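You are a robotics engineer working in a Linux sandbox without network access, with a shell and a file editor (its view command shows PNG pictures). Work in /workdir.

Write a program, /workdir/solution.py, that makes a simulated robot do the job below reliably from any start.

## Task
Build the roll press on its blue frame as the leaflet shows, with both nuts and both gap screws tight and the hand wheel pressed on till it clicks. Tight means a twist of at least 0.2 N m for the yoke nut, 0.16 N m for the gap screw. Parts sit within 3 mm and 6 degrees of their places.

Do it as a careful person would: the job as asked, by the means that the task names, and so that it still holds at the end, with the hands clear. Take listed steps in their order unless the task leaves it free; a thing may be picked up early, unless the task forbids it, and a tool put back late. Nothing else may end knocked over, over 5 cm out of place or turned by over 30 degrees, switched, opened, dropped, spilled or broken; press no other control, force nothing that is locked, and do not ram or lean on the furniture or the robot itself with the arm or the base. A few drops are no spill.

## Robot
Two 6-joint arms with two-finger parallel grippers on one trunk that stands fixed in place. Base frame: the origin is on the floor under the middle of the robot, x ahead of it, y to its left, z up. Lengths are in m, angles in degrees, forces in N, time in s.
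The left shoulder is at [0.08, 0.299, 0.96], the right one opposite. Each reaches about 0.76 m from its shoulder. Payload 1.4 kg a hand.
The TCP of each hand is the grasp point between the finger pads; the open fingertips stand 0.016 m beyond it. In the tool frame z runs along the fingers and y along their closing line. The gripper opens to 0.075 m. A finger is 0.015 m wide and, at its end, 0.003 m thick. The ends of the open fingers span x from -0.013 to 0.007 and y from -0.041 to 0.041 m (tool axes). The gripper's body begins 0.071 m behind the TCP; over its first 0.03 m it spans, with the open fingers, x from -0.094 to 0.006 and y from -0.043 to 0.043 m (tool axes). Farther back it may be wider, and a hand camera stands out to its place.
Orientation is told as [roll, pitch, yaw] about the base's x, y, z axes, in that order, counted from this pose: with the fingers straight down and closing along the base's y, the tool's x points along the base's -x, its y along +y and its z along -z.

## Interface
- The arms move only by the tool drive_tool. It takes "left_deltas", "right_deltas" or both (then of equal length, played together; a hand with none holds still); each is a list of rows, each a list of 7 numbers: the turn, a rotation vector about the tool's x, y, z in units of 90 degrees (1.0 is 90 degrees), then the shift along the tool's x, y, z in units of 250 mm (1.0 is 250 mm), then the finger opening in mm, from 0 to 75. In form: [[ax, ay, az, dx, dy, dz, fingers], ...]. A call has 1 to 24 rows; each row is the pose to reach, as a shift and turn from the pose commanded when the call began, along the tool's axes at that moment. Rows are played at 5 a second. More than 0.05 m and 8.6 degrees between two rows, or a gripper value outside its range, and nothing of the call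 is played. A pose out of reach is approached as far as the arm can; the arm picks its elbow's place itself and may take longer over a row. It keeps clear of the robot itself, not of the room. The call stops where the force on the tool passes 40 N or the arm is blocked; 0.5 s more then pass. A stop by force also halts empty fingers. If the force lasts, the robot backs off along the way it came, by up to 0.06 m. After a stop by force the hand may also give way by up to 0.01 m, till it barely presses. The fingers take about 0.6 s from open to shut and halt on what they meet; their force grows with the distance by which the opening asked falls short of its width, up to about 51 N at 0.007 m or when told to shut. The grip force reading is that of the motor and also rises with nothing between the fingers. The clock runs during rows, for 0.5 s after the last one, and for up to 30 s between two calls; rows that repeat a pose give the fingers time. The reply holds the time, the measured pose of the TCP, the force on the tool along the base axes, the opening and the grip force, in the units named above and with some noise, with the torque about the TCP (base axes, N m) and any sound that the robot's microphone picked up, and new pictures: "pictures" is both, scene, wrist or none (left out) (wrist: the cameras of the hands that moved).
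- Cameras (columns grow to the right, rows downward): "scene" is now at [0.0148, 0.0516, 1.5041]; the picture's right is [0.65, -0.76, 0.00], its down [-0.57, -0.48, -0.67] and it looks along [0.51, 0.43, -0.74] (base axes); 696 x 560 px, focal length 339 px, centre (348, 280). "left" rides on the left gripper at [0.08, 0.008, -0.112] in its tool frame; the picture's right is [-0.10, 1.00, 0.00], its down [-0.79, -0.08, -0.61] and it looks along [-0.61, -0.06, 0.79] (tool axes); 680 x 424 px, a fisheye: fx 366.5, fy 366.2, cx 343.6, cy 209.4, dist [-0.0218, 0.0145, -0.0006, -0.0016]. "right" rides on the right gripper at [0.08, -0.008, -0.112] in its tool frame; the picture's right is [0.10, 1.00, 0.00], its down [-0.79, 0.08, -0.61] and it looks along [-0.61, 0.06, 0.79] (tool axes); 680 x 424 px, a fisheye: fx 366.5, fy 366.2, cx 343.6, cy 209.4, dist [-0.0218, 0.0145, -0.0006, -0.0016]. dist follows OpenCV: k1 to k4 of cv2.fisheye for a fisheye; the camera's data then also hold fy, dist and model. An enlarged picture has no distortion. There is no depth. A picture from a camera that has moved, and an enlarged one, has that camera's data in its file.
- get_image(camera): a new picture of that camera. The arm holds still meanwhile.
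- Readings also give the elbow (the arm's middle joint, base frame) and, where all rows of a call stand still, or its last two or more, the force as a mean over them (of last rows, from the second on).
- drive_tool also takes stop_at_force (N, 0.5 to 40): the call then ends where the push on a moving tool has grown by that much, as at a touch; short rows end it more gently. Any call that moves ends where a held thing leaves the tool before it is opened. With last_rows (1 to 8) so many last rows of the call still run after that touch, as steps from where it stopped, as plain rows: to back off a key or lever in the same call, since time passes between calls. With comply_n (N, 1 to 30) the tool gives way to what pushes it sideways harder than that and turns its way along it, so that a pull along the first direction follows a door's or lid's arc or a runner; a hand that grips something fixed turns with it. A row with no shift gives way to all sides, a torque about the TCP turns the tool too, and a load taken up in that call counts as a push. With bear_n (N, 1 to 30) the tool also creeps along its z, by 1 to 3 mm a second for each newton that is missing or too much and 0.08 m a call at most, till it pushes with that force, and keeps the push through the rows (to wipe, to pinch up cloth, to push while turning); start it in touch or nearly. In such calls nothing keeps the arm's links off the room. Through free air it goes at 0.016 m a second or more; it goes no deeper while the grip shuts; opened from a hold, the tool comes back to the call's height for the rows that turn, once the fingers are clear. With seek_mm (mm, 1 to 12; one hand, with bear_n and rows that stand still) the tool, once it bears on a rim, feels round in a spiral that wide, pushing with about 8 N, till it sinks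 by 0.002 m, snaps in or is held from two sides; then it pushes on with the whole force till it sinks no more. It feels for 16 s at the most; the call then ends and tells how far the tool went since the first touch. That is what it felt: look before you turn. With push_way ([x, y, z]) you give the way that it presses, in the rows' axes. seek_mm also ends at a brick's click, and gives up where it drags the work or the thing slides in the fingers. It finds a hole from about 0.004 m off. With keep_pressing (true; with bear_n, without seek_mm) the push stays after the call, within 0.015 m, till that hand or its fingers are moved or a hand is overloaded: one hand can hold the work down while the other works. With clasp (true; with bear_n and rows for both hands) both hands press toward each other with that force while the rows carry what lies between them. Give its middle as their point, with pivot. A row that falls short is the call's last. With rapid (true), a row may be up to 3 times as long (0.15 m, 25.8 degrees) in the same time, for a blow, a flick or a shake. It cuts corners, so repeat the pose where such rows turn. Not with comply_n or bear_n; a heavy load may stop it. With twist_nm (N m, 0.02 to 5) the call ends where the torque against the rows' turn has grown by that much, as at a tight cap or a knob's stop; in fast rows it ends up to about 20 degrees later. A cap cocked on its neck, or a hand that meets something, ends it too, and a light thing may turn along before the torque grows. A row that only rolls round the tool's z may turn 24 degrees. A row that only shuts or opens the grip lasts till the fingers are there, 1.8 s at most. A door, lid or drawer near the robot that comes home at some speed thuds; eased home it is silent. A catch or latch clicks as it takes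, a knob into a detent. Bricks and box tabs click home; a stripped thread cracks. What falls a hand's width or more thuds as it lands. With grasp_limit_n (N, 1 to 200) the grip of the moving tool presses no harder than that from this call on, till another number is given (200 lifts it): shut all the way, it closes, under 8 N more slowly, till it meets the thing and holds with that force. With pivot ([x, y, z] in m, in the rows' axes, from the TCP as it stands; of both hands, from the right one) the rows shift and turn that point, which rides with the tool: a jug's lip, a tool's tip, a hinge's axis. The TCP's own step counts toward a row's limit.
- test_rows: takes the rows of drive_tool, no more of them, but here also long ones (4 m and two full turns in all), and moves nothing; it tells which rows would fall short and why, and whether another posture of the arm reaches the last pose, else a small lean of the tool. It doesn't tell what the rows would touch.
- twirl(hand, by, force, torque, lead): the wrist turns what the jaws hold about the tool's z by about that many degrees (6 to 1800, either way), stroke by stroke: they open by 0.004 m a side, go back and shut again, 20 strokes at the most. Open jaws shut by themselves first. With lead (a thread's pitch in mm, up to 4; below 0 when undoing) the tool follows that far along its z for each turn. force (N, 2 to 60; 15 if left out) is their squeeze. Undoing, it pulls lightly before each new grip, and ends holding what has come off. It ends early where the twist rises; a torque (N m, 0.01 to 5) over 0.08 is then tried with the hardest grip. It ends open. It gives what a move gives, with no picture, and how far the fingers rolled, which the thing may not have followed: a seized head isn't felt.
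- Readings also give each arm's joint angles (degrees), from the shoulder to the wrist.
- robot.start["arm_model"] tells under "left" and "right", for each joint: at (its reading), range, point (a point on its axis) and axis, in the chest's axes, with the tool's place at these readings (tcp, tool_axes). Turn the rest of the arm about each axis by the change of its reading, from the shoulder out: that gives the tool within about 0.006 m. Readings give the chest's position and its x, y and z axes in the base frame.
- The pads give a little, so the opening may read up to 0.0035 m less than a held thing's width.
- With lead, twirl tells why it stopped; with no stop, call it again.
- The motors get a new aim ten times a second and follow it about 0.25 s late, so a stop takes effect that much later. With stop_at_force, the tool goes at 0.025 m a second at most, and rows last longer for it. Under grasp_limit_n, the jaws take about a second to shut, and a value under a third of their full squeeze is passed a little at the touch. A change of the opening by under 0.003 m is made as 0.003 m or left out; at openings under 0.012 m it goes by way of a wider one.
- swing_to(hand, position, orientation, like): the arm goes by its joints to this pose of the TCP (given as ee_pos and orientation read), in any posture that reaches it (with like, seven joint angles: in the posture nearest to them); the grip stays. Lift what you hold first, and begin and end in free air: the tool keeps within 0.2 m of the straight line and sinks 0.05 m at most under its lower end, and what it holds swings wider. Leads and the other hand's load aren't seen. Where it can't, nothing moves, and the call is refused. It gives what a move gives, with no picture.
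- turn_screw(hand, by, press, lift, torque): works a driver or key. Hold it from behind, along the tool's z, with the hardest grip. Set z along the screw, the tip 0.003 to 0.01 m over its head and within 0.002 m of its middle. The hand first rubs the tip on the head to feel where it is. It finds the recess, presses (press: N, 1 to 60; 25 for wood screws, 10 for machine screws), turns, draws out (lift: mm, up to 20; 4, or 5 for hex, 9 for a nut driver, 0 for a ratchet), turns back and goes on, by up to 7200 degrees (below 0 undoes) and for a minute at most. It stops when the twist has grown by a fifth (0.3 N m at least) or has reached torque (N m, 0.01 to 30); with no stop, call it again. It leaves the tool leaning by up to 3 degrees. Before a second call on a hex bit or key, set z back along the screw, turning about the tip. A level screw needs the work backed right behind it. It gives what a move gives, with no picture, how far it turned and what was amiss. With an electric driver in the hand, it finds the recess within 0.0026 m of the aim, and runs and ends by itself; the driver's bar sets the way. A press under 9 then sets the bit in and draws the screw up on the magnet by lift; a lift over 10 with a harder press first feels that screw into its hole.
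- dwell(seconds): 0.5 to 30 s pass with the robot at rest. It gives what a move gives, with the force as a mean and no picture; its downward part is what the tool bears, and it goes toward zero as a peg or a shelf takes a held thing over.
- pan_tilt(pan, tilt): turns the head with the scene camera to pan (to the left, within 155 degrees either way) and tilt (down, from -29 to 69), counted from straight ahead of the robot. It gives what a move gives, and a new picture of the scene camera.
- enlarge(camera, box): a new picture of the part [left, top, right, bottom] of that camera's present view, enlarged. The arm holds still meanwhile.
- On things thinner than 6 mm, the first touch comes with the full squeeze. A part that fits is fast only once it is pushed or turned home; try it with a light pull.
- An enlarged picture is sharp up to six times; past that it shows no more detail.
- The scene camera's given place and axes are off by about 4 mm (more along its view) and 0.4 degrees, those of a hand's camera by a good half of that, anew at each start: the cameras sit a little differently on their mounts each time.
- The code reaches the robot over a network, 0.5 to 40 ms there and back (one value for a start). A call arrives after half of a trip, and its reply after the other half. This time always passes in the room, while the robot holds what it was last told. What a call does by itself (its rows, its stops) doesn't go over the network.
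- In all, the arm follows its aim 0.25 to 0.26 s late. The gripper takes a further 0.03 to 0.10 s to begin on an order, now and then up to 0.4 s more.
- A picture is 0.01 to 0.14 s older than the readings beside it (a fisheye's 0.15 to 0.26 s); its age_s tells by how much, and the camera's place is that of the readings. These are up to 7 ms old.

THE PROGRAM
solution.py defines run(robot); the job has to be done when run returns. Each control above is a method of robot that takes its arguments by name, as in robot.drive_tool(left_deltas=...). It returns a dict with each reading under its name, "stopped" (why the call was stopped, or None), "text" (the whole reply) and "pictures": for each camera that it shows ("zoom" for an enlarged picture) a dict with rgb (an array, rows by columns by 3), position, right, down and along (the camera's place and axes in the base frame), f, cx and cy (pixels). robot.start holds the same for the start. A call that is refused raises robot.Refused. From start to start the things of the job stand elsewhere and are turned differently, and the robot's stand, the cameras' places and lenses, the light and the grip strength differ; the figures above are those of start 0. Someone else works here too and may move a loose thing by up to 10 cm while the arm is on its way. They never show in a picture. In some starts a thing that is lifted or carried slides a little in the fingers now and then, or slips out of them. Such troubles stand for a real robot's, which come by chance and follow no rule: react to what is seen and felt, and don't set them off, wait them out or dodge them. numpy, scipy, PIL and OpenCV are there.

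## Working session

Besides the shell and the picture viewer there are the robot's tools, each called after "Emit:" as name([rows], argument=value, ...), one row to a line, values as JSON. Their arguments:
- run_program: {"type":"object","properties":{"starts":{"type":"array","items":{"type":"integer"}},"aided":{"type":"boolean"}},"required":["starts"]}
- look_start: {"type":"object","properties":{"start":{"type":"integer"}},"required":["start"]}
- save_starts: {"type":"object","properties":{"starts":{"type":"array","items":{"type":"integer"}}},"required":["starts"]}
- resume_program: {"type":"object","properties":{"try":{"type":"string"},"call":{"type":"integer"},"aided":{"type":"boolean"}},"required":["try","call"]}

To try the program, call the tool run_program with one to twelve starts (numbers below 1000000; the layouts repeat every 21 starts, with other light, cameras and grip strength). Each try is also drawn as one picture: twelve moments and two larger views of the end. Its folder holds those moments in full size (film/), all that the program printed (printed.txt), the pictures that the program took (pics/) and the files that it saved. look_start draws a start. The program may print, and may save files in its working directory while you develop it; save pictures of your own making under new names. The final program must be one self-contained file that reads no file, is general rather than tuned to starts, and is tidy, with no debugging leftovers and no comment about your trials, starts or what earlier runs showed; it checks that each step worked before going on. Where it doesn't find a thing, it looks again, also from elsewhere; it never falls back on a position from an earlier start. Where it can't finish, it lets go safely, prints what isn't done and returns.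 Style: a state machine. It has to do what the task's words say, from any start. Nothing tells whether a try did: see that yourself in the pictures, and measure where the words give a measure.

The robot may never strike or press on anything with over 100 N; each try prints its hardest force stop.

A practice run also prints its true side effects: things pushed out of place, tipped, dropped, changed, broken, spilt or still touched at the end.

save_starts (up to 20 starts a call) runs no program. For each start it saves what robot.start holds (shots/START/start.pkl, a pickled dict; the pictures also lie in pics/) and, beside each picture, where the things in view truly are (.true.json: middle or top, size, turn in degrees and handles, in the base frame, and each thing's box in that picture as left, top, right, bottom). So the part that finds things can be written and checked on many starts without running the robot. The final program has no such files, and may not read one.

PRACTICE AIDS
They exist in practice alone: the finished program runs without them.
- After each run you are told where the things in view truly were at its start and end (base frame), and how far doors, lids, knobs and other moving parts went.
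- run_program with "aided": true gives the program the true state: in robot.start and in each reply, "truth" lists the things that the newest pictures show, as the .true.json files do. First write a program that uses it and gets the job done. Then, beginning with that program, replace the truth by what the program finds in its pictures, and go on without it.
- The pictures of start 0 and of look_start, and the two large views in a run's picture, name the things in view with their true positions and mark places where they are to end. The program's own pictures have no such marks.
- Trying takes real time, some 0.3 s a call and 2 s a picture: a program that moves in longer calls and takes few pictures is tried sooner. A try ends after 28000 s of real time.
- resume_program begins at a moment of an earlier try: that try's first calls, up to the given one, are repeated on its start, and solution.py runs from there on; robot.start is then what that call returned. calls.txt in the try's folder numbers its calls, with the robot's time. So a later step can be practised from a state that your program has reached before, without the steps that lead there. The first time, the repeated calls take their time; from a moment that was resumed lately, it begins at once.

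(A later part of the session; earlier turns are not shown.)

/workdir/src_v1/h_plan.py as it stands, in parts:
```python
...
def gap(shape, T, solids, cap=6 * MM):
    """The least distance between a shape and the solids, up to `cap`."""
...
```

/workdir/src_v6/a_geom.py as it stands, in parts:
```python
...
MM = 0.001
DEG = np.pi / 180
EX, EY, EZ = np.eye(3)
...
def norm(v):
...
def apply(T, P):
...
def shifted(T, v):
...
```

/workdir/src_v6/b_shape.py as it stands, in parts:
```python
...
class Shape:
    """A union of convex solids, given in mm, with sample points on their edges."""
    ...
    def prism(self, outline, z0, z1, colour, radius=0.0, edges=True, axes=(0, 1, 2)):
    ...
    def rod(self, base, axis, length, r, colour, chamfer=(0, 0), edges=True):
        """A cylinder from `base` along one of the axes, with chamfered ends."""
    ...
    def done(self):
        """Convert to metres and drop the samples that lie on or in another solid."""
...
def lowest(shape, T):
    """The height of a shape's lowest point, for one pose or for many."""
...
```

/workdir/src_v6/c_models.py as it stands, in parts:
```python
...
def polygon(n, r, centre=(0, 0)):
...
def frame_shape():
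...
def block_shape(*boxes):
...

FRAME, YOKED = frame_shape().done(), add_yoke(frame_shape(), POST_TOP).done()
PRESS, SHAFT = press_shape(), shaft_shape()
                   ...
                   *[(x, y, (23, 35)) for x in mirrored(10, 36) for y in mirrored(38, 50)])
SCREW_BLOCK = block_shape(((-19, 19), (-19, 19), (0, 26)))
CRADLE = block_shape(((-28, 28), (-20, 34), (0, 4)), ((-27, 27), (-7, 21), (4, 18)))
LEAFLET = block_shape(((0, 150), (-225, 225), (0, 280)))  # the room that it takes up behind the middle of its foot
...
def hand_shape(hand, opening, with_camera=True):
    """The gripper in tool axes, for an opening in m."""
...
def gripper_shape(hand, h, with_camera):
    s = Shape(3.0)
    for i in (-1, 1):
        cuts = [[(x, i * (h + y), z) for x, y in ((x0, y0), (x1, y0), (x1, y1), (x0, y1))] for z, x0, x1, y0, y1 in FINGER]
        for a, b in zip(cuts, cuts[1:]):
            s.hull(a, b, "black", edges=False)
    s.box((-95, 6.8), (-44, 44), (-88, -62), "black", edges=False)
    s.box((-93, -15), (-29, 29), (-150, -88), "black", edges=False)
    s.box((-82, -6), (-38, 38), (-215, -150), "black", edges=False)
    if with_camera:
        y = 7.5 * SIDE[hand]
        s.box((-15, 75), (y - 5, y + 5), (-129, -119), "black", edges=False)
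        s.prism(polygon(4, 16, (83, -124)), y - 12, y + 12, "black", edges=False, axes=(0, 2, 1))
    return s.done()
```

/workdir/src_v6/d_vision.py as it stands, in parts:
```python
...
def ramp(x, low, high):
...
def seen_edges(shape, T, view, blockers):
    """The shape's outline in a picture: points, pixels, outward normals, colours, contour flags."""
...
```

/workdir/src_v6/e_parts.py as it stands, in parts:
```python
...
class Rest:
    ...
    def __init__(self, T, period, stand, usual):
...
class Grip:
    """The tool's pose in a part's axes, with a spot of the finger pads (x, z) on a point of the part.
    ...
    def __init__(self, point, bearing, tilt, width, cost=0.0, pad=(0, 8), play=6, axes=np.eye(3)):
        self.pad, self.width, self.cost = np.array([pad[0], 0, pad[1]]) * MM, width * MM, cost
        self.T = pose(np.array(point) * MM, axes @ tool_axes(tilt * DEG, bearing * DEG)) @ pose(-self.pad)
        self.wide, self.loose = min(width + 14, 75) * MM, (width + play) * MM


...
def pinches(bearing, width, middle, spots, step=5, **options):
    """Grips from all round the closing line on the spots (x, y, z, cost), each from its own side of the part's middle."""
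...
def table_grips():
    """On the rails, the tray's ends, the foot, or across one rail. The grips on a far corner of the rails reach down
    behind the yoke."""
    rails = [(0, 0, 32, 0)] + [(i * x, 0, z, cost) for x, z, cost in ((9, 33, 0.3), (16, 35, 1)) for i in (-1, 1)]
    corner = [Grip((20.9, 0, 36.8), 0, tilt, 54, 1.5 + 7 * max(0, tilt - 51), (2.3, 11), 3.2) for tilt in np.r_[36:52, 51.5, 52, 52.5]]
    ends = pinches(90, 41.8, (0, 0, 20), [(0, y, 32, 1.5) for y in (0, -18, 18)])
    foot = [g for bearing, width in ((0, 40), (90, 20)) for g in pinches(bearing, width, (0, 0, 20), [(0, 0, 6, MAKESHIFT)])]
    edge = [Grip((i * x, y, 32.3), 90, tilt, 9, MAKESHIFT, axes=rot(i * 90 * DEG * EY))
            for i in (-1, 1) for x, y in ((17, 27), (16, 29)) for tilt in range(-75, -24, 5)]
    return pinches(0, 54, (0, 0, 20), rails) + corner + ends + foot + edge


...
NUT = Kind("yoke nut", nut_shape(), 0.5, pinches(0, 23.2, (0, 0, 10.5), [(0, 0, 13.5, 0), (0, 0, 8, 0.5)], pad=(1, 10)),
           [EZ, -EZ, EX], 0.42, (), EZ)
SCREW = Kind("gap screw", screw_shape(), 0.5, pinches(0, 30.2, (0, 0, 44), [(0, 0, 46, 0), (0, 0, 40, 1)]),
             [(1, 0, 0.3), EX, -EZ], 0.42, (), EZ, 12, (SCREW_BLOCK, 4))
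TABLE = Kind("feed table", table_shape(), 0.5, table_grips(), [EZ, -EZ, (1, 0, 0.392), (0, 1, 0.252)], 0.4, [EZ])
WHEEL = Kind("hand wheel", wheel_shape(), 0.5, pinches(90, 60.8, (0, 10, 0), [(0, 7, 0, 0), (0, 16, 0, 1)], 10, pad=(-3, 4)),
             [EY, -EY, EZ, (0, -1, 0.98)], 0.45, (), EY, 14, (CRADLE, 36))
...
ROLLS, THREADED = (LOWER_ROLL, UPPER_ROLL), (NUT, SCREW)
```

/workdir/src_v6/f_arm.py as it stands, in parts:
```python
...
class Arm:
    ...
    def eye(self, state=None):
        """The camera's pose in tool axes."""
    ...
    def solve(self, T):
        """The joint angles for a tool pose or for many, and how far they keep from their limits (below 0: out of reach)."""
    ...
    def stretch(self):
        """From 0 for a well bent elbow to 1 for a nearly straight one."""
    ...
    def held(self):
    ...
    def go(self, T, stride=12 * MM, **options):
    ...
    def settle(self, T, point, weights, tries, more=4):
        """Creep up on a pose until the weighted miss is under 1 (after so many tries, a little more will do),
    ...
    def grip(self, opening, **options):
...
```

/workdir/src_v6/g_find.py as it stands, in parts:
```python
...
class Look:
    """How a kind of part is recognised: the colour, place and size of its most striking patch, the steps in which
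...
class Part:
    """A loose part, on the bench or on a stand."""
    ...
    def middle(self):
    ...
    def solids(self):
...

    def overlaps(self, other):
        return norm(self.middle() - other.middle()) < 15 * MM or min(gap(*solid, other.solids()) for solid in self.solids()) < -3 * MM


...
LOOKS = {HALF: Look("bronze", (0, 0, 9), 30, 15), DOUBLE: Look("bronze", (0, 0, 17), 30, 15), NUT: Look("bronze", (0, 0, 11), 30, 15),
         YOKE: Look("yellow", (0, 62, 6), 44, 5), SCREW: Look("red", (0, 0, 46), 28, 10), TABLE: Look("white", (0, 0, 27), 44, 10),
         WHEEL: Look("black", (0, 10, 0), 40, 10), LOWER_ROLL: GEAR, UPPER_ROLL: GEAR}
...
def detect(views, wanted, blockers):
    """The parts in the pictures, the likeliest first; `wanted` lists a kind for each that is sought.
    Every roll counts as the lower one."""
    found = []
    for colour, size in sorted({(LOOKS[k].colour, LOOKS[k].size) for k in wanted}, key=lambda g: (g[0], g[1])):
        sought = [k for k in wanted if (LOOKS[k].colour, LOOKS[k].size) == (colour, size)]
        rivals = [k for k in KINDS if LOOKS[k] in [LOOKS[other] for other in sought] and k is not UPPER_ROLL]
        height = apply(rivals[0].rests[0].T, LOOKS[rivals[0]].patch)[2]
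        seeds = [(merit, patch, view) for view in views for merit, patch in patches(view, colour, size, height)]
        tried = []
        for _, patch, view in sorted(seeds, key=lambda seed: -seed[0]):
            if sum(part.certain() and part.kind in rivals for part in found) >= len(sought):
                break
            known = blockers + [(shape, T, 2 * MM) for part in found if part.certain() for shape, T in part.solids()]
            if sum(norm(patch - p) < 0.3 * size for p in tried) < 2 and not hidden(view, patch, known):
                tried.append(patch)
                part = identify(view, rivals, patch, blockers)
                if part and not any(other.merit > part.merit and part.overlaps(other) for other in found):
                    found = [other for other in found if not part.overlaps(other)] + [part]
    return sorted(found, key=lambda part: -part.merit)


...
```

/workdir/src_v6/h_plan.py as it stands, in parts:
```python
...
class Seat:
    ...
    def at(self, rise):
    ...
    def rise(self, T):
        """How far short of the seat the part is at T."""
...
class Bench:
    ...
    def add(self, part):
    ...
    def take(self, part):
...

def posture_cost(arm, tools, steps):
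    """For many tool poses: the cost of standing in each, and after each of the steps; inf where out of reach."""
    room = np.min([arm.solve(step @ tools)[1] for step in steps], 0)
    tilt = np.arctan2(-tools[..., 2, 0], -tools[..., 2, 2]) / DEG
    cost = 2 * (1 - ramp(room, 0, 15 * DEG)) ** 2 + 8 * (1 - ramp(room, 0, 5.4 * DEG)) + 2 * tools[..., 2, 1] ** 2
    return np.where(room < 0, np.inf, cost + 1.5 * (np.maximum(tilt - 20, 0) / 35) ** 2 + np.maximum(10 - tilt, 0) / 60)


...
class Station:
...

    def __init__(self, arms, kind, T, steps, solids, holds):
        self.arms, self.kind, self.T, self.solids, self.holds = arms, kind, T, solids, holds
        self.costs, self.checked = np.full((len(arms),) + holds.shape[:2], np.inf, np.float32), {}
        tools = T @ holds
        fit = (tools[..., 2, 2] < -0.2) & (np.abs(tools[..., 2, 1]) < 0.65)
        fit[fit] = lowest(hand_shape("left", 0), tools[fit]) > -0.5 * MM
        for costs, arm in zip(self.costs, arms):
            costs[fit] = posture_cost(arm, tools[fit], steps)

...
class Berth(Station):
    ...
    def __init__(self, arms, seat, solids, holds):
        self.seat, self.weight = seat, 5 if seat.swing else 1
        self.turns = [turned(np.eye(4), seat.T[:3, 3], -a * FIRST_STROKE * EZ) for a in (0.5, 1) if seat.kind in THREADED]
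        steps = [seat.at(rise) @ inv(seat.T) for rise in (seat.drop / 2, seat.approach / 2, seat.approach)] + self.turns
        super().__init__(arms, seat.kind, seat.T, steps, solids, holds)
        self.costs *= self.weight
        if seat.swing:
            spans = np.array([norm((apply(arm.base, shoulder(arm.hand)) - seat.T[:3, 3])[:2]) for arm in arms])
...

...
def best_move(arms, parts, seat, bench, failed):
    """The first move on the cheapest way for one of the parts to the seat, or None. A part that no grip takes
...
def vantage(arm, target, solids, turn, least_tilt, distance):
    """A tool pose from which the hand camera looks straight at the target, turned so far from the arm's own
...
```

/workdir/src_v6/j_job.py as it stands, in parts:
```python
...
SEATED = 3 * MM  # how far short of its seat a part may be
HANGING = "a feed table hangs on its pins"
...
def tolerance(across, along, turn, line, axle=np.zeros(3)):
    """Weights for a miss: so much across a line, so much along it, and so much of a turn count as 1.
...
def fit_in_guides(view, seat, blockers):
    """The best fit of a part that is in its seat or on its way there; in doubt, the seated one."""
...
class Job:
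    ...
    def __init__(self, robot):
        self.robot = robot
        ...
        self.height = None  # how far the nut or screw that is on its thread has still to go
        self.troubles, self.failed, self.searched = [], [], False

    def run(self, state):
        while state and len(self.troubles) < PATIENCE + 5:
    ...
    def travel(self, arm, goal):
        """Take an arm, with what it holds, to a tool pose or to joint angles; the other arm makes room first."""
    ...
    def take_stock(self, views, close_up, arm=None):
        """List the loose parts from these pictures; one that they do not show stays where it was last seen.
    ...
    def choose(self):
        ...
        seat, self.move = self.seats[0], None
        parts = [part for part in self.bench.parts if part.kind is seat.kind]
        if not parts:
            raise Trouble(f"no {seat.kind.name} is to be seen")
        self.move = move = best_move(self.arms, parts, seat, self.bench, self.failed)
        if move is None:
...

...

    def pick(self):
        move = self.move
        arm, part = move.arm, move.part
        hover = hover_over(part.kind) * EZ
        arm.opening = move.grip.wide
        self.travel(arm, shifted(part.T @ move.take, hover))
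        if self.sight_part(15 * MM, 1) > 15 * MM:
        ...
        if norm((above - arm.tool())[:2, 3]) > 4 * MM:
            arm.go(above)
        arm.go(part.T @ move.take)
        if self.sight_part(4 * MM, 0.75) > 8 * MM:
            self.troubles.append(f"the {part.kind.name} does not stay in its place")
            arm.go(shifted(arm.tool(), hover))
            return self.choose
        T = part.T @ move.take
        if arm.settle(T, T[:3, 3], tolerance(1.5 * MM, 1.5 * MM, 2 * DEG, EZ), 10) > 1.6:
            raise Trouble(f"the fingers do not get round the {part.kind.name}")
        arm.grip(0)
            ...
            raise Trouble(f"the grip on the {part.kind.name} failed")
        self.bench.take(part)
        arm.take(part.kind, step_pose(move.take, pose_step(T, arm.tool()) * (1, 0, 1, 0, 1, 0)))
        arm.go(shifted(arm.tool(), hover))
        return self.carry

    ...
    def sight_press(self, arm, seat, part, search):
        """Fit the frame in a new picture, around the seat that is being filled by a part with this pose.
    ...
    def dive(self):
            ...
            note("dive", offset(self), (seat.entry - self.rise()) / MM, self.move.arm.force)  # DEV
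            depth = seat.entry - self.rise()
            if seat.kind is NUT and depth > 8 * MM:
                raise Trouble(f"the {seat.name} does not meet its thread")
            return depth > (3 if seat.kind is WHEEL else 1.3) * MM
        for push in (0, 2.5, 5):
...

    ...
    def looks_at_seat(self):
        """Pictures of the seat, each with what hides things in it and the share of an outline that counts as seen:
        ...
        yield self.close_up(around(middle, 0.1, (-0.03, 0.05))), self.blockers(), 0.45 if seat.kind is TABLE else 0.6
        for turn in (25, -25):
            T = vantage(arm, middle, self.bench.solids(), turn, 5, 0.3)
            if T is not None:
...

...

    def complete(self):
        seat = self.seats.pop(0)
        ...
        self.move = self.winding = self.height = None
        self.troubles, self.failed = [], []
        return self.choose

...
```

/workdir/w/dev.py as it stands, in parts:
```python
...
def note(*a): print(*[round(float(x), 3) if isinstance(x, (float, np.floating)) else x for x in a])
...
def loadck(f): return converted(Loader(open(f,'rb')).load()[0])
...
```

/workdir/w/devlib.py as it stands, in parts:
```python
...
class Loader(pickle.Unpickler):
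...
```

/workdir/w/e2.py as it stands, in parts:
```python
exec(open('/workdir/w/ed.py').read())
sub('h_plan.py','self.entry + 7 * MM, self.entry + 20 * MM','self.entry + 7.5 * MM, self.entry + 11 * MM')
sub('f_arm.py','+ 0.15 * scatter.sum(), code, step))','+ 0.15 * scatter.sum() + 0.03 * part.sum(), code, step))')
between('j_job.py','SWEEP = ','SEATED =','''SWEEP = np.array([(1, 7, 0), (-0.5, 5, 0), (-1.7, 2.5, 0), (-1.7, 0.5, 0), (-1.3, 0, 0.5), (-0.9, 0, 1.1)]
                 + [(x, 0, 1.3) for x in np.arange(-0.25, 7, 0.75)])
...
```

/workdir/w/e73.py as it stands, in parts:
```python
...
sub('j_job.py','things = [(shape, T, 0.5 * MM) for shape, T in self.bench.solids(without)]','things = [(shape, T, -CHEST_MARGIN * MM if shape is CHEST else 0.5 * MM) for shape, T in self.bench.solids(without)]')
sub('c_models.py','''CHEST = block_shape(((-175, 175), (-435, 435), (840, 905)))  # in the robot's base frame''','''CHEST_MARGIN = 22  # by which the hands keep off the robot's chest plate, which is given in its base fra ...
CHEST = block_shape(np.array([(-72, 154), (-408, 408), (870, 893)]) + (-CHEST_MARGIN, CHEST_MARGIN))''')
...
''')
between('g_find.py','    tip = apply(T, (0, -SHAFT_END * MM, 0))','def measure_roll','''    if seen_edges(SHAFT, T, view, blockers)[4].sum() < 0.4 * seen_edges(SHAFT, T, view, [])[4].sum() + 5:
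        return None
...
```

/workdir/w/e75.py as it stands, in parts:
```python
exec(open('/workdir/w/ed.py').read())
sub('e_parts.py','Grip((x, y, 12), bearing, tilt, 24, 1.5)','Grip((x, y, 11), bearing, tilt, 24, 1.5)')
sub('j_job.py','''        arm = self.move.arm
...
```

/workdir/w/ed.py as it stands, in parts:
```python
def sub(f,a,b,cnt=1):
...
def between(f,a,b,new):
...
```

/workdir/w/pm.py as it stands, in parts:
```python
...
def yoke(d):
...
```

```bash
cd /workdir; export OMP_NUM_THREADS=1; cat > w/e1.py <<'E'
exec(open('/workdir/w/ed.py').read())
# screw stand
sub('c_models.py','SCREW_BLOCK = block_shape(((-19, 19), (-19, 19), (0, 26)))','SCREW_BLOCK = disc_shape(27, 26)  # one end of it, however it is turned')
sub('c_models.py','FRAME, YOKED = frame_shape()','''def disc_shape(radius, high):
    s = Shape(3.0)
    s.rod((0, 0, 0), EZ, high, radius, "green", edges=False)
    return s.done()


FRAME, YOKED = frame_shape()''')
# reach to spare for threaded parts
sub('h_plan.py','''def posture_cost(arm, tools, steps):
    """For many tool poses: the cost of standing in each, and after each of the steps; inf where out of reach."""
    room = np.min([arm.solve(step @ tools)[1] for step in steps], 0)''','''def posture_cost(arm, tools, steps, ample):
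    """For many tool poses: the cost of standing in each, and after each of the steps; inf where out of reach.
    With `ample` room to the joints' limits, more is of no use."""
    room = np.min([arm.solve(step @ tools)[1] for step in steps], 0) / ample''')
sub('h_plan.py','cost = 2 * (1 - ramp(room, 0, 15 * DEG)) ** 2 + 8 * (1 - ramp(room, 0, 5.4 * DEG))','cost = 2 * (1 - ramp(room, 0, 1)) ** 2 + 8 * (1 - ramp(room, 0, 0.36))')
sub('h_plan.py','def __init__(self, arms, kind, T, steps, solids, holds):','def __init__(self, arms, kind, T, steps, solids, holds, ample=15 * DEG):')
sub('h_plan.py','posture_cost(arm, tools[fit], steps)','posture_cost(arm, tools[fit], steps, ample)')
sub('h_plan.py','super().__init__(arms, seat.kind, seat.T, steps, solids, holds)','super().__init__(arms, seat.kind, seat.T, steps, solids, holds, (26 if seat.kind is SCREW else 15) * DEG)')
# wide fingers for wide parts
sub('e_parts.py','min(width + 14, 75) * MM','(75 if width > 50 else width + 14) * MM')
# finding
sub('g_find.py','TABLE: Look("white", (0, 0, 27), 44, 10)','TABLE: Look("white", (0, 0, 27), 44, 10, 0.45)')
sub('g_find.py','''                if part and not any(other.merit''','''                if part and not part.printed(blockers) and not any(other.merit''')
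sub('g_find.py','''    def overlaps(self, other):''','''    def printed(self, blockers):
        """Whether what looks like a part is on the leaflet."""
        return gap(self.kind.shape, self.T, [(shape, T) for shape, T, _ in blockers if shape is LEAFLET]) < -15 * MM

    def overlaps(self, other):''')
# picking
sub('j_job.py','''            arm.go(above)
        arm.go(part.T @ move.take)
''','''            arm.go(above)
        arm.settle(above, above[:3, 3], tolerance(25 * MM, 2.5 * MM, 5 * DEG, above[:3, 1]), 1, 2)
        arm.go(part.T @ move.take, (12 - 8 * arm.stretch()) * MM)
''')
sub('j_job.py','''        T = part.T @ move.take
        if arm.settle(T, T[:3, 3], tolerance(1.5 * MM, 1.5 * MM, 2 * DEG, EZ), 10) > 1.6:
''','''        T, weights = part.T @ move.take, tolerance(1.5 * MM, 1.5 * MM, 2 * DEG, EZ)
        if all(arm.settle(T, T[:3, 3], weights / slack, tries) > 1.6 for slack, tries in ((1, 6), (1.6, 4))):
''')
# diving
sub('j_job.py','''            depth = seat.entry - self.rise()
            if seat.kind is NUT''','''            depth, aside = seat.entry - self.rise(), norm((arm.held() - seat.T)[:2, 3])
            if seat.kind is NUT''')
sub('j_job.py','return depth > (3 if seat.kind is WHEEL else 1.3) * MM','return depth > (3 * MM if seat.kind is WHEEL else max(1.3 * MM, aside - 0.3 * MM))')
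# inspecting
between('j_job.py','        for turn in (25, -25):\n            T = vantage(arm, middle','    def complete(self):','''        places = [(arm, vantage(arm, middle, self.bench.solids(), turn, 5, 0.3)) for arm in self.arms for turn in range(-50, 51, 25)]
        for arm, T in sorted((place for place in places if place[1] is not None), key=lambda place: -self.shown(*place))[:3]:
            self.travel(arm, T)
            yield self.sight_press(arm, seat, seat.T, 10 * MM), self.blockers(arm), 0.3

    def shown(self, arm, T):
        """How much of the outline of the seated part the hand camera would see with the tool at T."""
        seat, blockers = self.move.seat, self.blockers() + [(hand_shape(arm.hand, arm.width, False), T, 1.5 * MM)]
        return np.prod(np.ptp(np.vstack([seen_edges(seat.kind.shape, seat.T, arm.lens.at(T @ arm.eye()), blockers)[1]]), axis=0))

    def inspect(self):
        """See that the part is in its seat. One that is stuck on its way there is taken anew."""
        seat, rises, self.height = self.move.seat, [], None
        for view, blockers, least in self.looks_at_seat():
            fit = view and fit_in_guides(view, seat, blockers)
            if fit and fit.share > 0.25 and seat.rise(fit.T) < SEATED and seat.kind not in (*THREADED, WHEEL):
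                self.glimpsed = True
            if fit and fit.share > least:
                rises.append(seat.rise(fit.T))
                if seat.kind in THREADED:
                    self.height = rises[-1]
                    return self.reach_knob
                if seat.kind is TABLE and rises[-1] > SEATED / 2 and self.troubles.count(HANGING) < 2:
                    self.troubles.append(HANGING)
                    return self.pat
                if rises[-1] < SEATED and seat.kind is not WHEEL:
                    return self.complete
        self.troubles.append(f"the {seat.name} is not in its place")
        if not rises:
            return self.survey
        self.bench.parts.append(Part(seat.kind, seat.at(np.median(rises))))
        return self.choose

''')
sub('j_job.py','''        parts = [part for part in self.bench.parts if part.kind is seat.kind]
        if not parts:''','''        parts = [part for part in self.bench.parts if part.kind is seat.kind]
        if self.glimpsed and len(parts) < sum(other.kind is seat.kind for other in self.seats):
            return self.complete
        if not parts:''')
sub('j_job.py','''        self.troubles, self.failed, self.searched = [], [], False
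''','''        self.troubles, self.failed, self.searched = [], [], False
        self.glimpsed = False  # a part is faintly seen in its seat: that counts once it is found nowhere else
''')
sub('j_job.py','self.troubles, self.failed = [], []\n        return self.choose','self.troubles, self.failed, self.glimpsed = [], [], False\n        return self.choose')
sub('j_job.py','''        self.bench.take(part)
''','''        self.bench.take(part)
        self.glimpsed = False
''')
E
python3 w/e1.py; grep -n "def converted" -A14 w/devlib.py w/dev.py | head -30
cat > w/t117.py <<'E'
exec(open('/workdir/w/dev.py').read())
import time
for f in ('runs/062_start256/c0132_inspect.ck','runs/062_start256/c0080_inspect.ck')+tuple(sorted(glob.glob('runs/062_start252/c*_inspect.ck'))[i] for i in (0,1,4,7,9,10))+tuple(sorted(glob.glob('runs/062_start253/c*_inspect.ck'))[i] for i in (2,3,5,8,-2,-1)):
    job=loadck(f); seat=job.move.seat; middle=apply(seat.T,seat.kind.shape.middle); out=[]
    for arm in job.arms:
        for turn in range(-50,51,25):
            T=vantage(arm,middle,job.bench.solids(),turn,5,0.3)
            if T is None: continue
            bl=job.blockers()+[(hand_shape(arm.hand,arm.width,False),T,1.5*MM)]
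            e=seen_edges(seat.kind.shape,seat.T,arm.lens.at(T@arm.eye()),bl)
            out.append((arm.hand[0],turn,len(e[1]),int(e[4].sum()),int(cv2.contourArea(cv2.convexHull(np.float32(e[1])))) if len(e[1])>2 else 0))
    print(f[-22:],seat.name,out)
E
python3 w/t117.py
```

```text
w/devlib.py:31:def converted(job):
w/devlib.py-32-    """An old checkpoint at a choose state, in the new classes."""
w/devlib.py-33-    if job.bench is not None and not hasattr(job.bench, "fixtures"): job.bench.fixtures = [(LEAFLET, pose((0.22, 0, 0))), (CHEST, job.bench.base)]
w/devlib.py-34-    if job.bench is not None and not hasattr(job.bench, "empty_stands"):
w/devlib.py-35-        job.bench.empty_stands = [(s, T) for s, T in job.bench.stands if not any(p.stand and norm((p.T - T)[:2, 3]) < 0.06 for p in job.bench.parts)]
w/devlib.py-36-    fresh = {s.name: s for s in press_seats()}
w/devlib.py-37-    for s in job.seats:
w/devlib.py-38-        if s.name in fresh: s.__dict__.update(fresh[s.name].__dict__)
w/devlib.py-39-    if not job.seats or not isinstance(job.seats[0].kind, str): return job
w/devlib.py-40-    seats = press_seats(); done = len(seats) - len(job.seats)
w/devlib.py-41-    bench = Bench(job.bench.base); bench.stands = job.bench.stands
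w/devlib.py-42-    bench.top += [T[:2, 3] for _, T in bench.stands] + [np.array([-0.2, -0.1]), np.array([-0.2, 0.1])] * (done > 0)
w/devlib.py-43-    bench.press += [(s.kind.shape, s.T) for s in seats[:done]]
w/devlib.py-44-    for p in job.bench.parts:
w/devlib.py-45-        over = turned(np.eye(4), HALF.shape.middle, np.pi * EY) if p.kind == "upper half" else np.eye(4)
rt256/c0132_inspect.ck right lower half bearing [('l', 25, 138, 82, 401), ('r', -50, 144, 84, 559), ('r', -25, 102, 98, 1118), ('r', 0, 149, 84, 762), ('r', 25, 181, 107, 1342), ('r', 50, 184, 125, 1548)]
rt256/c0080_inspect.ck left lower half bearing [('l', -50, 197, 123, 1557), ('l', -25, 180, 106, 1377), ('l', 0, 148, 84, 746), ('l', 25, 107, 102, 1230), ('l', 50, 144, 84, 605), ('r', -25, 138, 82, 406)]
rt252/c0055_inspect.ck left lower half bearing [('l', -50, 198, 122, 1513), ('l', -25, 173, 99, 1252), ('l', 0, 142, 81, 557), ('l', 25, 102, 98, 1114)]
rt252/c0112_inspect.ck right lower half bearing [('l', 25, 138, 80, 404), ('l', 50, 87, 80, 337)]
rt252/c0206_inspect.ck right double bearing [('l', 0, 174, 88, 1602), ('l', 25, 156, 85, 1267), ('l', 50, 116, 109, 1272)]
rt252/c0292_inspect.ck right upper half bearing [('l', -50, 98, 66, 1577), ('l', -25, 114, 65, 1582), ('l', 0, 114, 65, 1468), ('l', 25, 134, 84, 1515), ('l', 50, 110, 107, 1493)]
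rt252/c0998_inspect.ck rear feed table []
rt252/c1047_inspect.ck front feed table [('l', -25, 307, 191, 3581), ('l', 0, 303, 192, 3733), ('l', 25, 255, 187, 3477), ('l', 50, 258, 186, 3566)]
rt253/c0205_inspect.ck lower roll [('l', -50, 549, 296, 4328), ('l', -25, 402, 280, 6821), ('l', 0, 522, 273, 6589), ('l', 25, 300, 179, 5937), ('l', 50, 170, 145, 5201), ('r', -50, 275, 195, 6187), ('r', -25, 113, 97, 4948), ('r', 0, 176, 116, 4891), ('r', 25, 191, 160, 4840)]
rt253/c0242_inspect.ck left double bearing [('l', -50, 200, 113, 2272), ('l', -25, 179, 94, 1811), ('l', 0, 154, 77, 1362), ('l', 25, 139, 134, 1948), ('l', 50, 149, 77, 894), ('r', -50, 148, 83, 488), ('r', -25, 143, 74, 621), ('r', 0, 167, 84, 1613)]
rt253/c0323_inspect.ck upper roll [('l', -50, 514, 295, 4851), ('l', -25, 525, 339, 7191), ('l', 0, 566, 311, 7078), ('l', 25, 398, 233, 8145), ('l', 50, 263, 157, 7058), ('r', -50, 332, 236, 6813), ('r', -25, 244, 172, 7909), ('r', 0, 286, 151, 5189), ('r', 25, 296, 174, 5269), ('r', 50, 530, 300, 3869)]
rt253/c0452_inspect.ck yoke [('l', -50, 234, 154, 4700), ('l', -25, 338, 204, 8836), ('l', 0, 235, 139, 8152), ('l', 25, 208, 125, 8201), ('l', 50, 195, 127, 6968), ('r', -50, 167, 110, 6683), ('r', -25, 192, 114, 8560), ('r', 0, 235, 140, 8130), ('r', 25, 353, 221, 9144), ('r', 50, 324, 244, 6113)]
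rt253/c1020_inspect.ck rear feed table [('l', 25, 2, 2, 0), ('r', -25, 0, 0, 0)]
rt253/c1061_inspect.ck front feed table [('l', -50, 201, 149, 2078), ('l', -25, 310, 193, 3540), ('l', 0, 309, 196, 3772), ('l', 25, 256, 188, 3381), ('l', 50, 273, 191, 3681), ('r', -50, 256, 188, 3461), ('r', -25, 254, 186, 3556), ('r', 0, 303, 192, 3804), ('r', 25, 305, 189, 3598)]
```

```bash
cd /workdir; export OMP_NUM_THREADS=1; cat > w/e2.py <<'E'
exec(open('/workdir/w/ed.py').read())
between('j_job.py','        places = [(arm, vantage(arm, middle','    def inspect(self):','''        places = [(arm, vantage(arm, middle, self.bench.solids(), turn, 5, 0.3)) for arm in self.arms for turn in range(-50, 51, 25)]
        places = [(self.shown(arm, T), arm, T) for arm, T in places if T is not None]
        for shown, arm, T in sorted(places, key=lambda place: -place[0])[:3]:
            if shown:
                self.travel(arm, T)
                yield self.sight_press(arm, seat, seat.T, 10 * MM), self.blockers(arm), 0.3

    def shown(self, arm, T):
        """The area in pixels that the seated part would span in a picture taken with the tool at T."""
        seat, blockers = self.move.seat, self.blockers() + [(hand_shape(arm.hand, arm.width, False), T, 1.5 * MM)]
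        uv = seen_edges(seat.kind.shape, seat.T, arm.lens.at(T @ arm.eye()), blockers)[1]
        return cv2.contourArea(cv2.convexHull(np.float32(uv))) if len(uv) > 20 else 0

''')
E
python3 w/e2.py; cat > w/t118.py <<'E'
exec(open('/workdir/w/dev.py').read())
for r in sorted(glob.glob('runs/062_*'))+sorted(glob.glob('runs/061_*'))[::2]:
    txt=open(r+'/notes.txt').read().splitlines(); out=[]
    for name in ('left gap screw','right gap screw','rear feed table','front feed table','hand wheel'):
        l=[x for x in txt if x.endswith('== choose '+name)]
        if not l: continue
        job=loadck(f"{r}/c{int(l[0][1:].split()[0]):04d}_choose.ck"); seat=job.seats[0]
        old=[x for x in txt if 'plan '+name in x]; old=old[0].split('(')[1].split(',')[0] if old else None
        m=best_move(job.arms,[p for p in job.bench.parts if p.kind is seat.kind],seat,job.bench,[])
        if m is None: out.append('NONE'); continue
        T=m.part.T@m.take; G=m.seat.T@m.give
        out.append(f"{old}>{m.note[0]}{''.join(a+str(g) for a,g in m.note[1])} t{np.degrees(np.arccos(-T[2,2])):.0f} e{m.arm.solve(shifted(T,0.038*EZ))[0][2]/DEG:.0f}/{m.arm.solve(shifted(G,0.02*EZ))[0][2]/DEG:.0f}")
    print(r[-3:],' | '.join(out),flush=True)
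E
timeout 400 python3 w/t118.py
```

```text
252 0.9>0.9l43 t35 e37/121 | 2.4>2.4l46 t50 e47/111 | 5.2>5.2l24l110 t20 e53/54 | 7.6>7.6l277l60 t40 e49/109 | 0.2>0.2l1 t10 e63/80
253 3.3>3.6r47 t55 e121/59 | 1.0>1.3r43 t35 e99/50 | 34.1>34.1r214 t49 e71/31 | 1.7>1.7r29 t45 e38/80 | 0.3>0.3r20 t30 e65/40
254 3.4>3.6r47 t55 e121/58 | NONE
255 2.9>3.4r46 t50 e117/51 | 0.6>1.1r43 t35 e92/54 | 27.8>27.8r26l212 t30 e43/87 | 3.6>3.6r65 t55 e36/96
256 
257 3.5>3.8r47 t55 e117/54 | 1.2>1.4r44 t40 e94/59 | 35.0>35.0r30l214 t50 e37/126
258 3.5>3.8r47 t55 e118/53 | 1.3>1.4r44 t40 e104/57 | 24.9>24.9r28l209 t40 e46/120 | 3.7>3.7r65 t55 e34/91 | 0.3>0.3r20 t30 e88/52
259 3.5>3.7r47 t55 e116/58 | 1.0>1.3r44 t40 e102/62 | 31.4>31.4r27l213 t35 e45/130 | 1.8>1.8r63 t45 e43/81 | 0.3>0.3r20 t30 e47/40
261 3.2>3.6r47 t55 e114/61 | 0.7>1.2r43 t35 e93/52 | 28.9>28.9r25l212 t25 e57/85 | 0.8>0.8r60 t30 e61/59 | 0.3>0.3r20 t30 e96/44
262 3.5>3.8r47 t55 e113/54 | 1.2>1.4r44 t40 e96/58 | 28.6>28.6r29l212 t45 e43/136 | 1.6>1.6r29 t45 e41/76 | 0.8>0.8r0 t4 e62/42
263 3.5>3.8r47 t55 e109/57 | 1.0>1.4r44 t40 e96/62 | 35.3>35.3r26l215 t30 e53/117 | 1.9>1.9r63 t45 e42/81 | 0.3>0.3r20 t30 e88/40
264 4.0>4.6r48 t60 e122/56 | 1.3>1.8r44 t40 e98/49 | 33.1>33.1r28l214 t40 e36/50 | 4.0>4.0r32 t60 e40/90 | 0.3>0.3r20 t30 e79/42
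240 3.1>3.6r47 t55 e114/61 | 0.6>1.2r43 t35 e93/54 | 26.1>28.7r24l212 t20 e42/73 | 0.8>0.8r60 t30 e62/59 | 0.3>0.3r20 t30 e96/46
242 
244 3.5>3.7r47 t55 e112/56 | 1.0>1.4r44 t40 e94/60 | 31.6>33.3r25l214 t25 e49/100 | 2.6>2.6r64 t50 e40/86 | 0.4>0.4r20 t30 e68/36
246 
248 3.5>3.8r47 t55 e121/56 | 1.0>1.4r44 t40 e105/61 | 32.2>38.2r215 t50 e55/29 | 0.8>0.8r60 t30 e61/53 | 0.3>0.3r20 t30 e60/39
250 3.5>3.7r47 t55 e124/57 | 1.0>1.4r44 t40 e104/62 | 28.1>28.1r27l212 t35 e46/114
```

```bash
cd /workdir; export OMP_NUM_THREADS=1; cat > w/e3.py <<'E'
exec(open('/workdir/w/ed.py').read())
sub('e_parts.py','(75 if width > 50 else width + 14) * MM','min(width + 14, 75) * MM')
sub('j_job.py','''    def pick(self):
''','''    def pick_opening(self):
        """How far the fingers open for the part: farther for a stretched arm, which strays more, if there is room."""
        move = self.move
        T, wider = move.part.T @ move.take, min(move.grip.wide + 10 * MM, 75 * MM)
        shape, solids = hand_shape(move.arm.hand, wider, False), self.bench.solids(move.part)
        roomy = lowest(shape, T) > 0 and all(gap(shape, shifted(T, rise * MM * EZ), solids) > 3 * MM for rise in (0, 20, 40))
        return wider if roomy and move.arm.solve(T)[0][2] < 60 * DEG else move.grip.wide

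    def pick(self):
''')
sub('j_job.py','''        arm.opening = move.grip.wide
        self.travel(arm, shifted(part.T @ move.take, hover))''','''        arm.opening = self.pick_opening()
        self.travel(arm, shifted(part.T @ move.take, hover))''')
E
python3 w/e3.py; cat > w/t119.py <<'E'
exec(open('/workdir/w/dev.py').read())
def plan(job,tag):
    seat=job.seats[0]
    m=job.move=best_move(job.arms,[p for p in job.bench.parts if p.kind is seat.kind],seat,job.bench,[])
    if m is None: print(tag,'NONE'); return
    T=m.part.T@m.take
    print(tag,seat.name,m.note[:2],(m.part.middle()/MM).round(),f"t{np.degrees(np.arccos(-T[2,2])):.0f} e{m.arm.solve(shifted(T,0.038*EZ))[0][2]/DEG:.0f}",'open',round(job.pick_opening()/MM),(m.seat.T[:2,3]/MM).round()); return m
for r in ('061_start240','061_start244','061_start248'):
    txt=open(f'runs/{r}/notes.txt').read().splitlines(); l=[x for x in txt if x.endswith('== choose rear feed table')]
    plan(loadck(f"runs/{r}/c{int(l[0][1:].split()[0]):04d}_choose.ck"),r)
plan(loadck('runs/062_start255/c1098_choose.ck'),255); plan(loadck('runs/062_start255/c0406_choose.ck'),255); plan(loadck('runs/062_start258/c0485_choose.ck'),258)
job=loadck('runs/062_start257/c1544_choose.ck'); job.glimpsed=False
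views=Loader(open('runs/062_start257/v1544.pkl','rb')).load()
for v in views: v.rgb=cv2.imdecode(v.rgb,1)
job.bench.parts=[p for p in job.bench.parts if p.middle()[1]<0]
job.take_stock(views,None); plan(job,257)
job.seats.pop(0); job.bench.parts=[p for p in job.bench.parts if p.middle()[0]>0 or p.kind is not TABLE]; plan(job,257)
# whole surveys with the new stand
for r in sorted(glob.glob('runs/062_*')):
    job=loadck(glob.glob(r+'/c000*_survey.ck')[0]); views=Loader(open(sorted(glob.glob(r+'/v*.pkl'))[0],'rb')).load()
    for v in views: v.rgb=cv2.imdecode(v.rgb,1)
    _n=note; note=lambda *a:None
    job.take_stock(views,lambda p:None); note=_n
    print(r[-3:],len(job.bench.parts),[(round(p.merit,2),bool(p.stand)) for p in job.bench.parts if p.kind is SCREW],[round(p.merit,2) for p in job.bench.parts if p.kind is TABLE],[x for x in open(r+'/notes.txt') if 'stock' in x][0].count("gap sc"),flush=True)
E
timeout 500 python3 w/t119.py 2>&1 | sed 's/np.float64//g'; grep -h "stock 16" runs/062_*/notes.txt | grep -o "gap sc[^)]*)" | head -24 | awk '{print $NF}' | tr '\n' ' '
```

```text
061_start240 rear feed table (28.7, [('r', 24), ('l', 212)]) [  37. -263.   18.] t20 e42 open 75 [-165.   35.]
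061_start244 rear feed table (33.3, [('r', 25), ('l', 214)]) [  39. -268.   18.] t25 e49 open 75 [-180.  -40.]
061_start248 rear feed table (38.2, [('r', 215)]) [  86. -185.   18.] t50 e55 open 75 [46.  0.]
255 front feed table (3.6, [('r', 65)]) [ 145. -350.   18.] t55 e36 open 75 [-46.   0.]
255 yoke (3.0, [('l', 163)]) [110. 235.   6.] t35 e45 open 48 [0. 0.]
258 yoke (3.1, [('l', 163)]) [135. 138.   6.] t35 e38 open 48 [0. 0.]
stock 3 of 3 [] [('feed t', [-113, -73], 0.5, [0.9, 0.0, 0.4])]
257 rear feed table (38.0, [('r', 39), ('r', 12), ('l', 214)]) [-113.  -73.   16.] t26 e86 open 68 [-165. -233.]
257 front feed table (6.7, [('r', 66)]) [ 203. -296.   18.] t60 e31 open 75 [-46.   0.]
252 14 [((0.75), True), ((0.74), True)] [(0.72), (0.71)] 2
253 16 [((0.75), True), ((0.72), True)] [(0.87), (0.83)] 2
254 16 [((0.79), True), ((0.77), True)] [(0.95), (0.77)] 2
255 16 [((0.79), True), ((0.75), True)] [(0.79), (0.75)] 2
256 16 [((0.78), True), ((0.76), True)] [(0.76), (0.68)] 2
257 16 [((0.78), True), ((0.75), True)] [(0.84), (0.82)] 2
258 16 [((0.75), True), ((0.74), True)] [(0.93), (0.83)] 2
259 16 [((0.78), True), ((0.78), True)] [(0.95), (0.81)] 2
261 16 [((0.81), True), ((0.6), True)] [(0.81), (0.74)] 2
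262 16 [((0.75), True), ((0.7), True)] [(0.88), (0.75)] 2
263 15 [((0.77), True), ((0.74), True)] [(0.88), (0.8)] 2
264 16 [((0.75), True), ((0.73), True)] [(0.85), (0.79)] 2
0.77) 0.75) 0.78) 0.76) 0.78) 0.76) 0.79) 0.75) 0.76) 0.74) 0.79) 0.79) 0.8) 0.59) 0.74) 0.71) 0.74) 0.73) 
```

```bash
cd /workdir; export OMP_NUM_THREADS=1; grep -n "def polygon" -A5 src/*.py; grep -n "def prism" -A14 src/b_shape.py; grep -m1 stock runs/062_start252/notes.txt runs/062_start263/notes.txt | cut -c1-80; python3 - <<'E'
exec(open('/workdir/w/ed.py').read())
sub('c_models.py','s.prism(polygon(4, 16, (83, -124)), y - 12','s.prism(np.array([(99, -124), (83, -108), (67, -124), (83, -140), (108, -147)]), y - 12')
E
cat > w/t120.py <<'E'
exec(open('/workdir/w/dev.py').read())
for r in sys.argv[1:]:
    r='runs/'+r; txt=open(r+'/notes.txt').read().splitlines(); out=[]; done=set()
    for i,x in enumerate(txt):
        if '] plan ' in x and '== choose' in txt[i-1]:
            name=txt[i-1].split('choose ')[1]
            if name in done: continue
            done.add(name)
            job=loadck(f"{r}/c{int(x[1:].split()[0]):04d}_choose.ck"); seat=job.seats[0]
            if seat.name!=name: continue
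            old=float(x.split('(')[1].split(',')[0])
            m=best_move(job.arms,[p for p in job.bench.parts if p.kind is seat.kind],seat,job.bench,[])
            if m is None or abs(m.note[0]-old)>0.45: out.append(f"{name} {old}>{m and m.note[:2]} t{m and np.degrees(np.arccos(-(m.part.T@m.take)[2,2])):.0f}")
    print(r[-3:],len(done),out,flush=True)
E
(timeout 500 python3 w/t120.py 062_start252 062_start253 062_start255 062_start257 062_start258 062_start259 > /tmp/a.txt 2>&1 &  timeout 500 python3 w/t120.py 045_start260 062_start26{1,2,3,4} 061_start24{1,3,5,7,9} 061_start251 > /tmp/b.txt 2>&1; wait); cat /tmp/a.txt /tmp/b.txt;  timeout 100 python3 w/t119.py 2>&1 | head -9
```

```text
src/c_models.py:14:def polygon(n, r, centre=(0, 0)):
src/c_models.py-15-    a = np.arange(n) * 2 * np.pi / n
src/c_models.py-16-    return np.c_[np.cos(a), np.sin(a)] * r + centre
src/c_models.py-17-
src/c_models.py-18-
src/c_models.py-19-def frame_shape():
60:    def prism(self, outline, z0, z1, colour, radius=0.0, edges=True, axes=(0, 1, 2)):
61-        ends = []
62-        for z in (z0, z1):
63-            P = np.zeros((len(outline), 3))
64-            P[:, list(axes)] = np.c_[outline, np.full(len(outline), z)]
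65-            ends.append(P)
66-        self.hull(*ends, colour, radius, edges)
67-
68-    def box(self, x, y, z, colour, radius=0.0, edges=True):
69-        outline = [(x[0], y[0]), (x[1], y[0]), (x[1], y[1]), (x[0], y[1])]
70-        self.prism(outline, min(z), max(z), colour, radius, edges)
71-
72-    def ring(self, centre, axis, r, cap, side, colour, arc=(0, 360), owner=None):
73-        """A circular edge between faces whose normals are given as (outward, axial)."""
74-        axis = np.asarray(axis, float)
runs/062_start252/notes.txt:[12 4s] stock 14 of 16 [] [('yoke n', [-192, -344], 
runs/062_start263/notes.txt:[14 4s] stock 15 of 16 [0.   0.65] [('yoke n', [-138
252 16 []
253 16 ["rear feed table 34.1>(35.4, [('r', 215)]) t50"]
255 15 ["left gap screw 2.9>(3.4, [('r', 46)]) t50", "right gap screw 0.6>(1.1, [('r', 43)]) t35"]
257 14 []
258 16 []
259 16 []
260 16 ["lower roll 9.7>(10.6, [('l', 6), ('l', 3)]) t10"]
261 16 ["right gap screw 0.7>(1.2, [('r', 43)]) t35"]
262 16 []
263 16 []
264 16 ["left gap screw 4.0>(4.6, [('r', 48)]) t60", "right gap screw 1.3>(1.8, [('r', 44)]) t40"]
241 16 []
243 16 ["left gap screw 4.1>(4.6, [('r', 48)]) t60", "right gap screw 1.3>(1.8, [('r', 44)]) t40"]
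245 16 ["left gap screw 3.9>(4.5, [('r', 48)]) t60"]
247 16 []
249 16 ["front feed table 5.2>(6.7, [('r', 146)]) t65"]
251 16 ["rear feed table 30.7>(32.5, [('r', 30), ('l', 212)]) t50", "front feed table 3.3>(4.4, [('r', 121)]) t60"]
061_start240 rear feed table (28.7, [('r', 24), ('l', 212)]) [  37. -263.   18.] t20 e42 open 75 [-165.   35.]
061_start244 rear feed table (33.3, [('r', 25), ('l', 214)]) [  39. -268.   18.] t25 e49 open 75 [-180.  -40.]
061_start248 rear feed table (38.2, [('r', 215)]) [  86. -185.   18.] t50 e55 open 75 [46.  0.]
255 front feed table (3.6, [('r', 65)]) [ 145. -350.   18.] t55 e36 open 75 [-46.   0.]
255 yoke (3.0, [('l', 163)]) [110. 235.   6.] t35 e45 open 48 [0. 0.]
258 yoke (3.1, [('l', 163)]) [135. 138.   6.] t35 e38 open 48 [0. 0.]
stock 3 of 3 [] [('feed t', [-113, -73], 0.5, [0.9, 0.0, 0.4])]
257 rear feed table (38.0, [('r', 39), ('r', 12), ('l', 214)]) [-113.  -73.   16.] t26 e86 open 68 [-165. -233.]
257 NONE
```

```bash
cd /workdir; export OMP_NUM_THREADS=1; python3 - <<'E'
exec(open('/workdir/w/ed.py').read())
sub('e_parts.py','''    return pinches(0, 54, (0, 0, 20), rails) + corner + ends + foot + edge''','''    near = [Grip((-17, 0, 35), 0, tilt, 54, 1.8, (2, 11)) for tilt in range(52, 63)]
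    return pinches(0, 54, (0, 0, 20), rails) + corner + ends + foot + edge + near''')
sub('e_parts.py','''The grips on a far corner of the rails reach down
    behind the yoke."""''','''The grips on a far corner of the rails reach down
    behind the yoke; those on a near corner reach the farthest."""''')
E
cat > w/t121.py <<'E'
exec(open('/workdir/w/dev.py').read())
def plan(job,tag):
    seat=job.seats[0]
    m=job.move=best_move(job.arms,[p for p in job.bench.parts if p.kind is seat.kind],seat,job.bench,[])
    if m is None: print(tag,'NONE'); return
    T=m.part.T@m.take
    print(tag,seat.name,m.note[:2],(m.part.middle()/MM).round(),f"t{np.degrees(np.arccos(-T[2,2])):.0f} e{m.arm.solve(T)[0][2]/DEG:.0f}/{m.arm.solve(shifted(T,0.038*EZ))[0][2]/DEG:.0f}",'open',round(job.pick_opening()/MM),(m.seat.T[:2,3]/MM).round(),round(m.release/MM,1),flush=True); return m
job=loadck('runs/062_start257/c1544_choose.ck'); job.seats.pop(0); job.bench.parts=[p for p in job.bench.parts if p.middle()[1]<0]; plan(job,257)
for r in sorted(glob.glob('runs/06[12]_*')+glob.glob('runs/045_*')):
    txt=open(f'{r}/notes.txt').read().splitlines(); l=[x for x in txt if x.endswith('== choose front feed table')]
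    if l: plan(loadck(f"{r}/c{int(l[0][1:].split()[0]):04d}_choose.ck"),r[-3:])
E
timeout 300 python3 w/t121.py
```

```text
257 front feed table (13.9, [('r', 469)]) [ 203. -296.   18.] t56 e27/25 open 75 [-46.   0.] 0.0
222 front feed table (4.0, [('r', 32)]) [ 152. -327.   18.] t60 e39/40 open 75 [-46.   0.] 0.0
224 front feed table (2.8, [('r', 64)]) [ 147. -266.   18.] t50 e38/37 open 75 [-46.   0.] 0.0
225 front feed table (0.8, [('r', 60)]) [  28. -251.   18.] t30 e65/62 open 68 [-46.   0.] 0.0
226 front feed table (2.1, [('r', 63)]) [ 135. -241.   18.] t45 e39/36 open 75 [-46.   0.] 0.0
234 front feed table (3.5, [('r', 65)]) [ 146. -350.   18.] t55 e39/37 open 75 [-46.   0.] 0.0
235 front feed table (1.6, [('r', 29)]) [ 121. -194.   18.] t45 e43/41 open 75 [-46.   0.] 0.0
237 front feed table (3.7, [('r', 65)]) [ 178. -247.   18.] t55 e36/35 open 75 [-46.   0.] 0.0
260 front feed table (7.6, [('l', 277), ('l', 60)]) [  66. -347.   18.] t40 e51/48 open 66 [-180. -280.] 0.0
240 front feed table (0.8, [('r', 60)]) [  63. -344.   18.] t30 e65/62 open 68 [-46.   0.] 0.0
241 front feed table (1.6, [('r', 29)]) [  70. -198.   18.] t45 e44/41 open 75 [-46.   0.] 0.0
243 front feed table (4.0, [('r', 32)]) [ 152. -327.   18.] t60 e39/40 open 75 [-46.   0.] 0.0
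244 front feed table (2.6, [('r', 64)]) [ 144. -231.   18.] t50 e42/40 open 75 [-46.   0.] 0.0
245 front feed table (2.8, [('r', 64)]) [ 147. -266.   18.] t50 e38/37 open 75 [-46.   0.] 0.0
247 front feed table (2.1, [('r', 63)]) [ 135. -240.   18.] t45 e39/36 open 75 [-46.   0.] 0.0
248 front feed table (0.8, [('r', 60)]) [  55. -353.   18.] t30 e64/61 open 68 [-46.   0.] 0.0
249 front feed table (6.7, [('r', 146)]) [ 205. -329.   18.] t65 e47/49 open 75 [-46.   0.] 0.0
251 front feed table (4.4, [('r', 121)]) [ 150. -260.   18.] t60 e42/42 open 75 [-46.   0.] 0.0
252 front feed table (7.6, [('l', 277), ('l', 60)]) [ 128. -274.   18.] t40 e52/49 open 66 [-180. -310.] 0.0
253 front feed table (1.7, [('r', 29)]) [ 142. -262.   18.] t45 e41/38 open 75 [-46.   0.] 0.0
255 front feed table (3.6, [('r', 65)]) [ 145. -350.   18.] t55 e38/36 open 75 [-46.   0.] 0.0
258 front feed table (3.7, [('r', 65)]) [ 177. -246.   18.] t55 e35/34 open 75 [-46.   0.] 0.0
259 front feed table (1.8, [('r', 63)]) [ 134. -367.   18.] t45 e46/43 open 75 [-46.   0.] 0.0
261 front feed table (0.8, [('r', 60)]) [  63. -344.   18.] t30 e64/61 open 68 [-46.   0.] 0.0
262 front feed table (1.6, [('r', 29)]) [  71. -197.   18.] t45 e44/41 open 75 [-46.   0.] 0.0
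263 front feed table (1.9, [('r', 63)]) [ 147. -352.   18.] t45 e44/42 open 75 [-46.   0.] 0.0
264 front feed table (4.0, [('r', 32)]) [ 152. -327.   18.] t60 e39/40 open 75 [-46.   0.] 0.0
```

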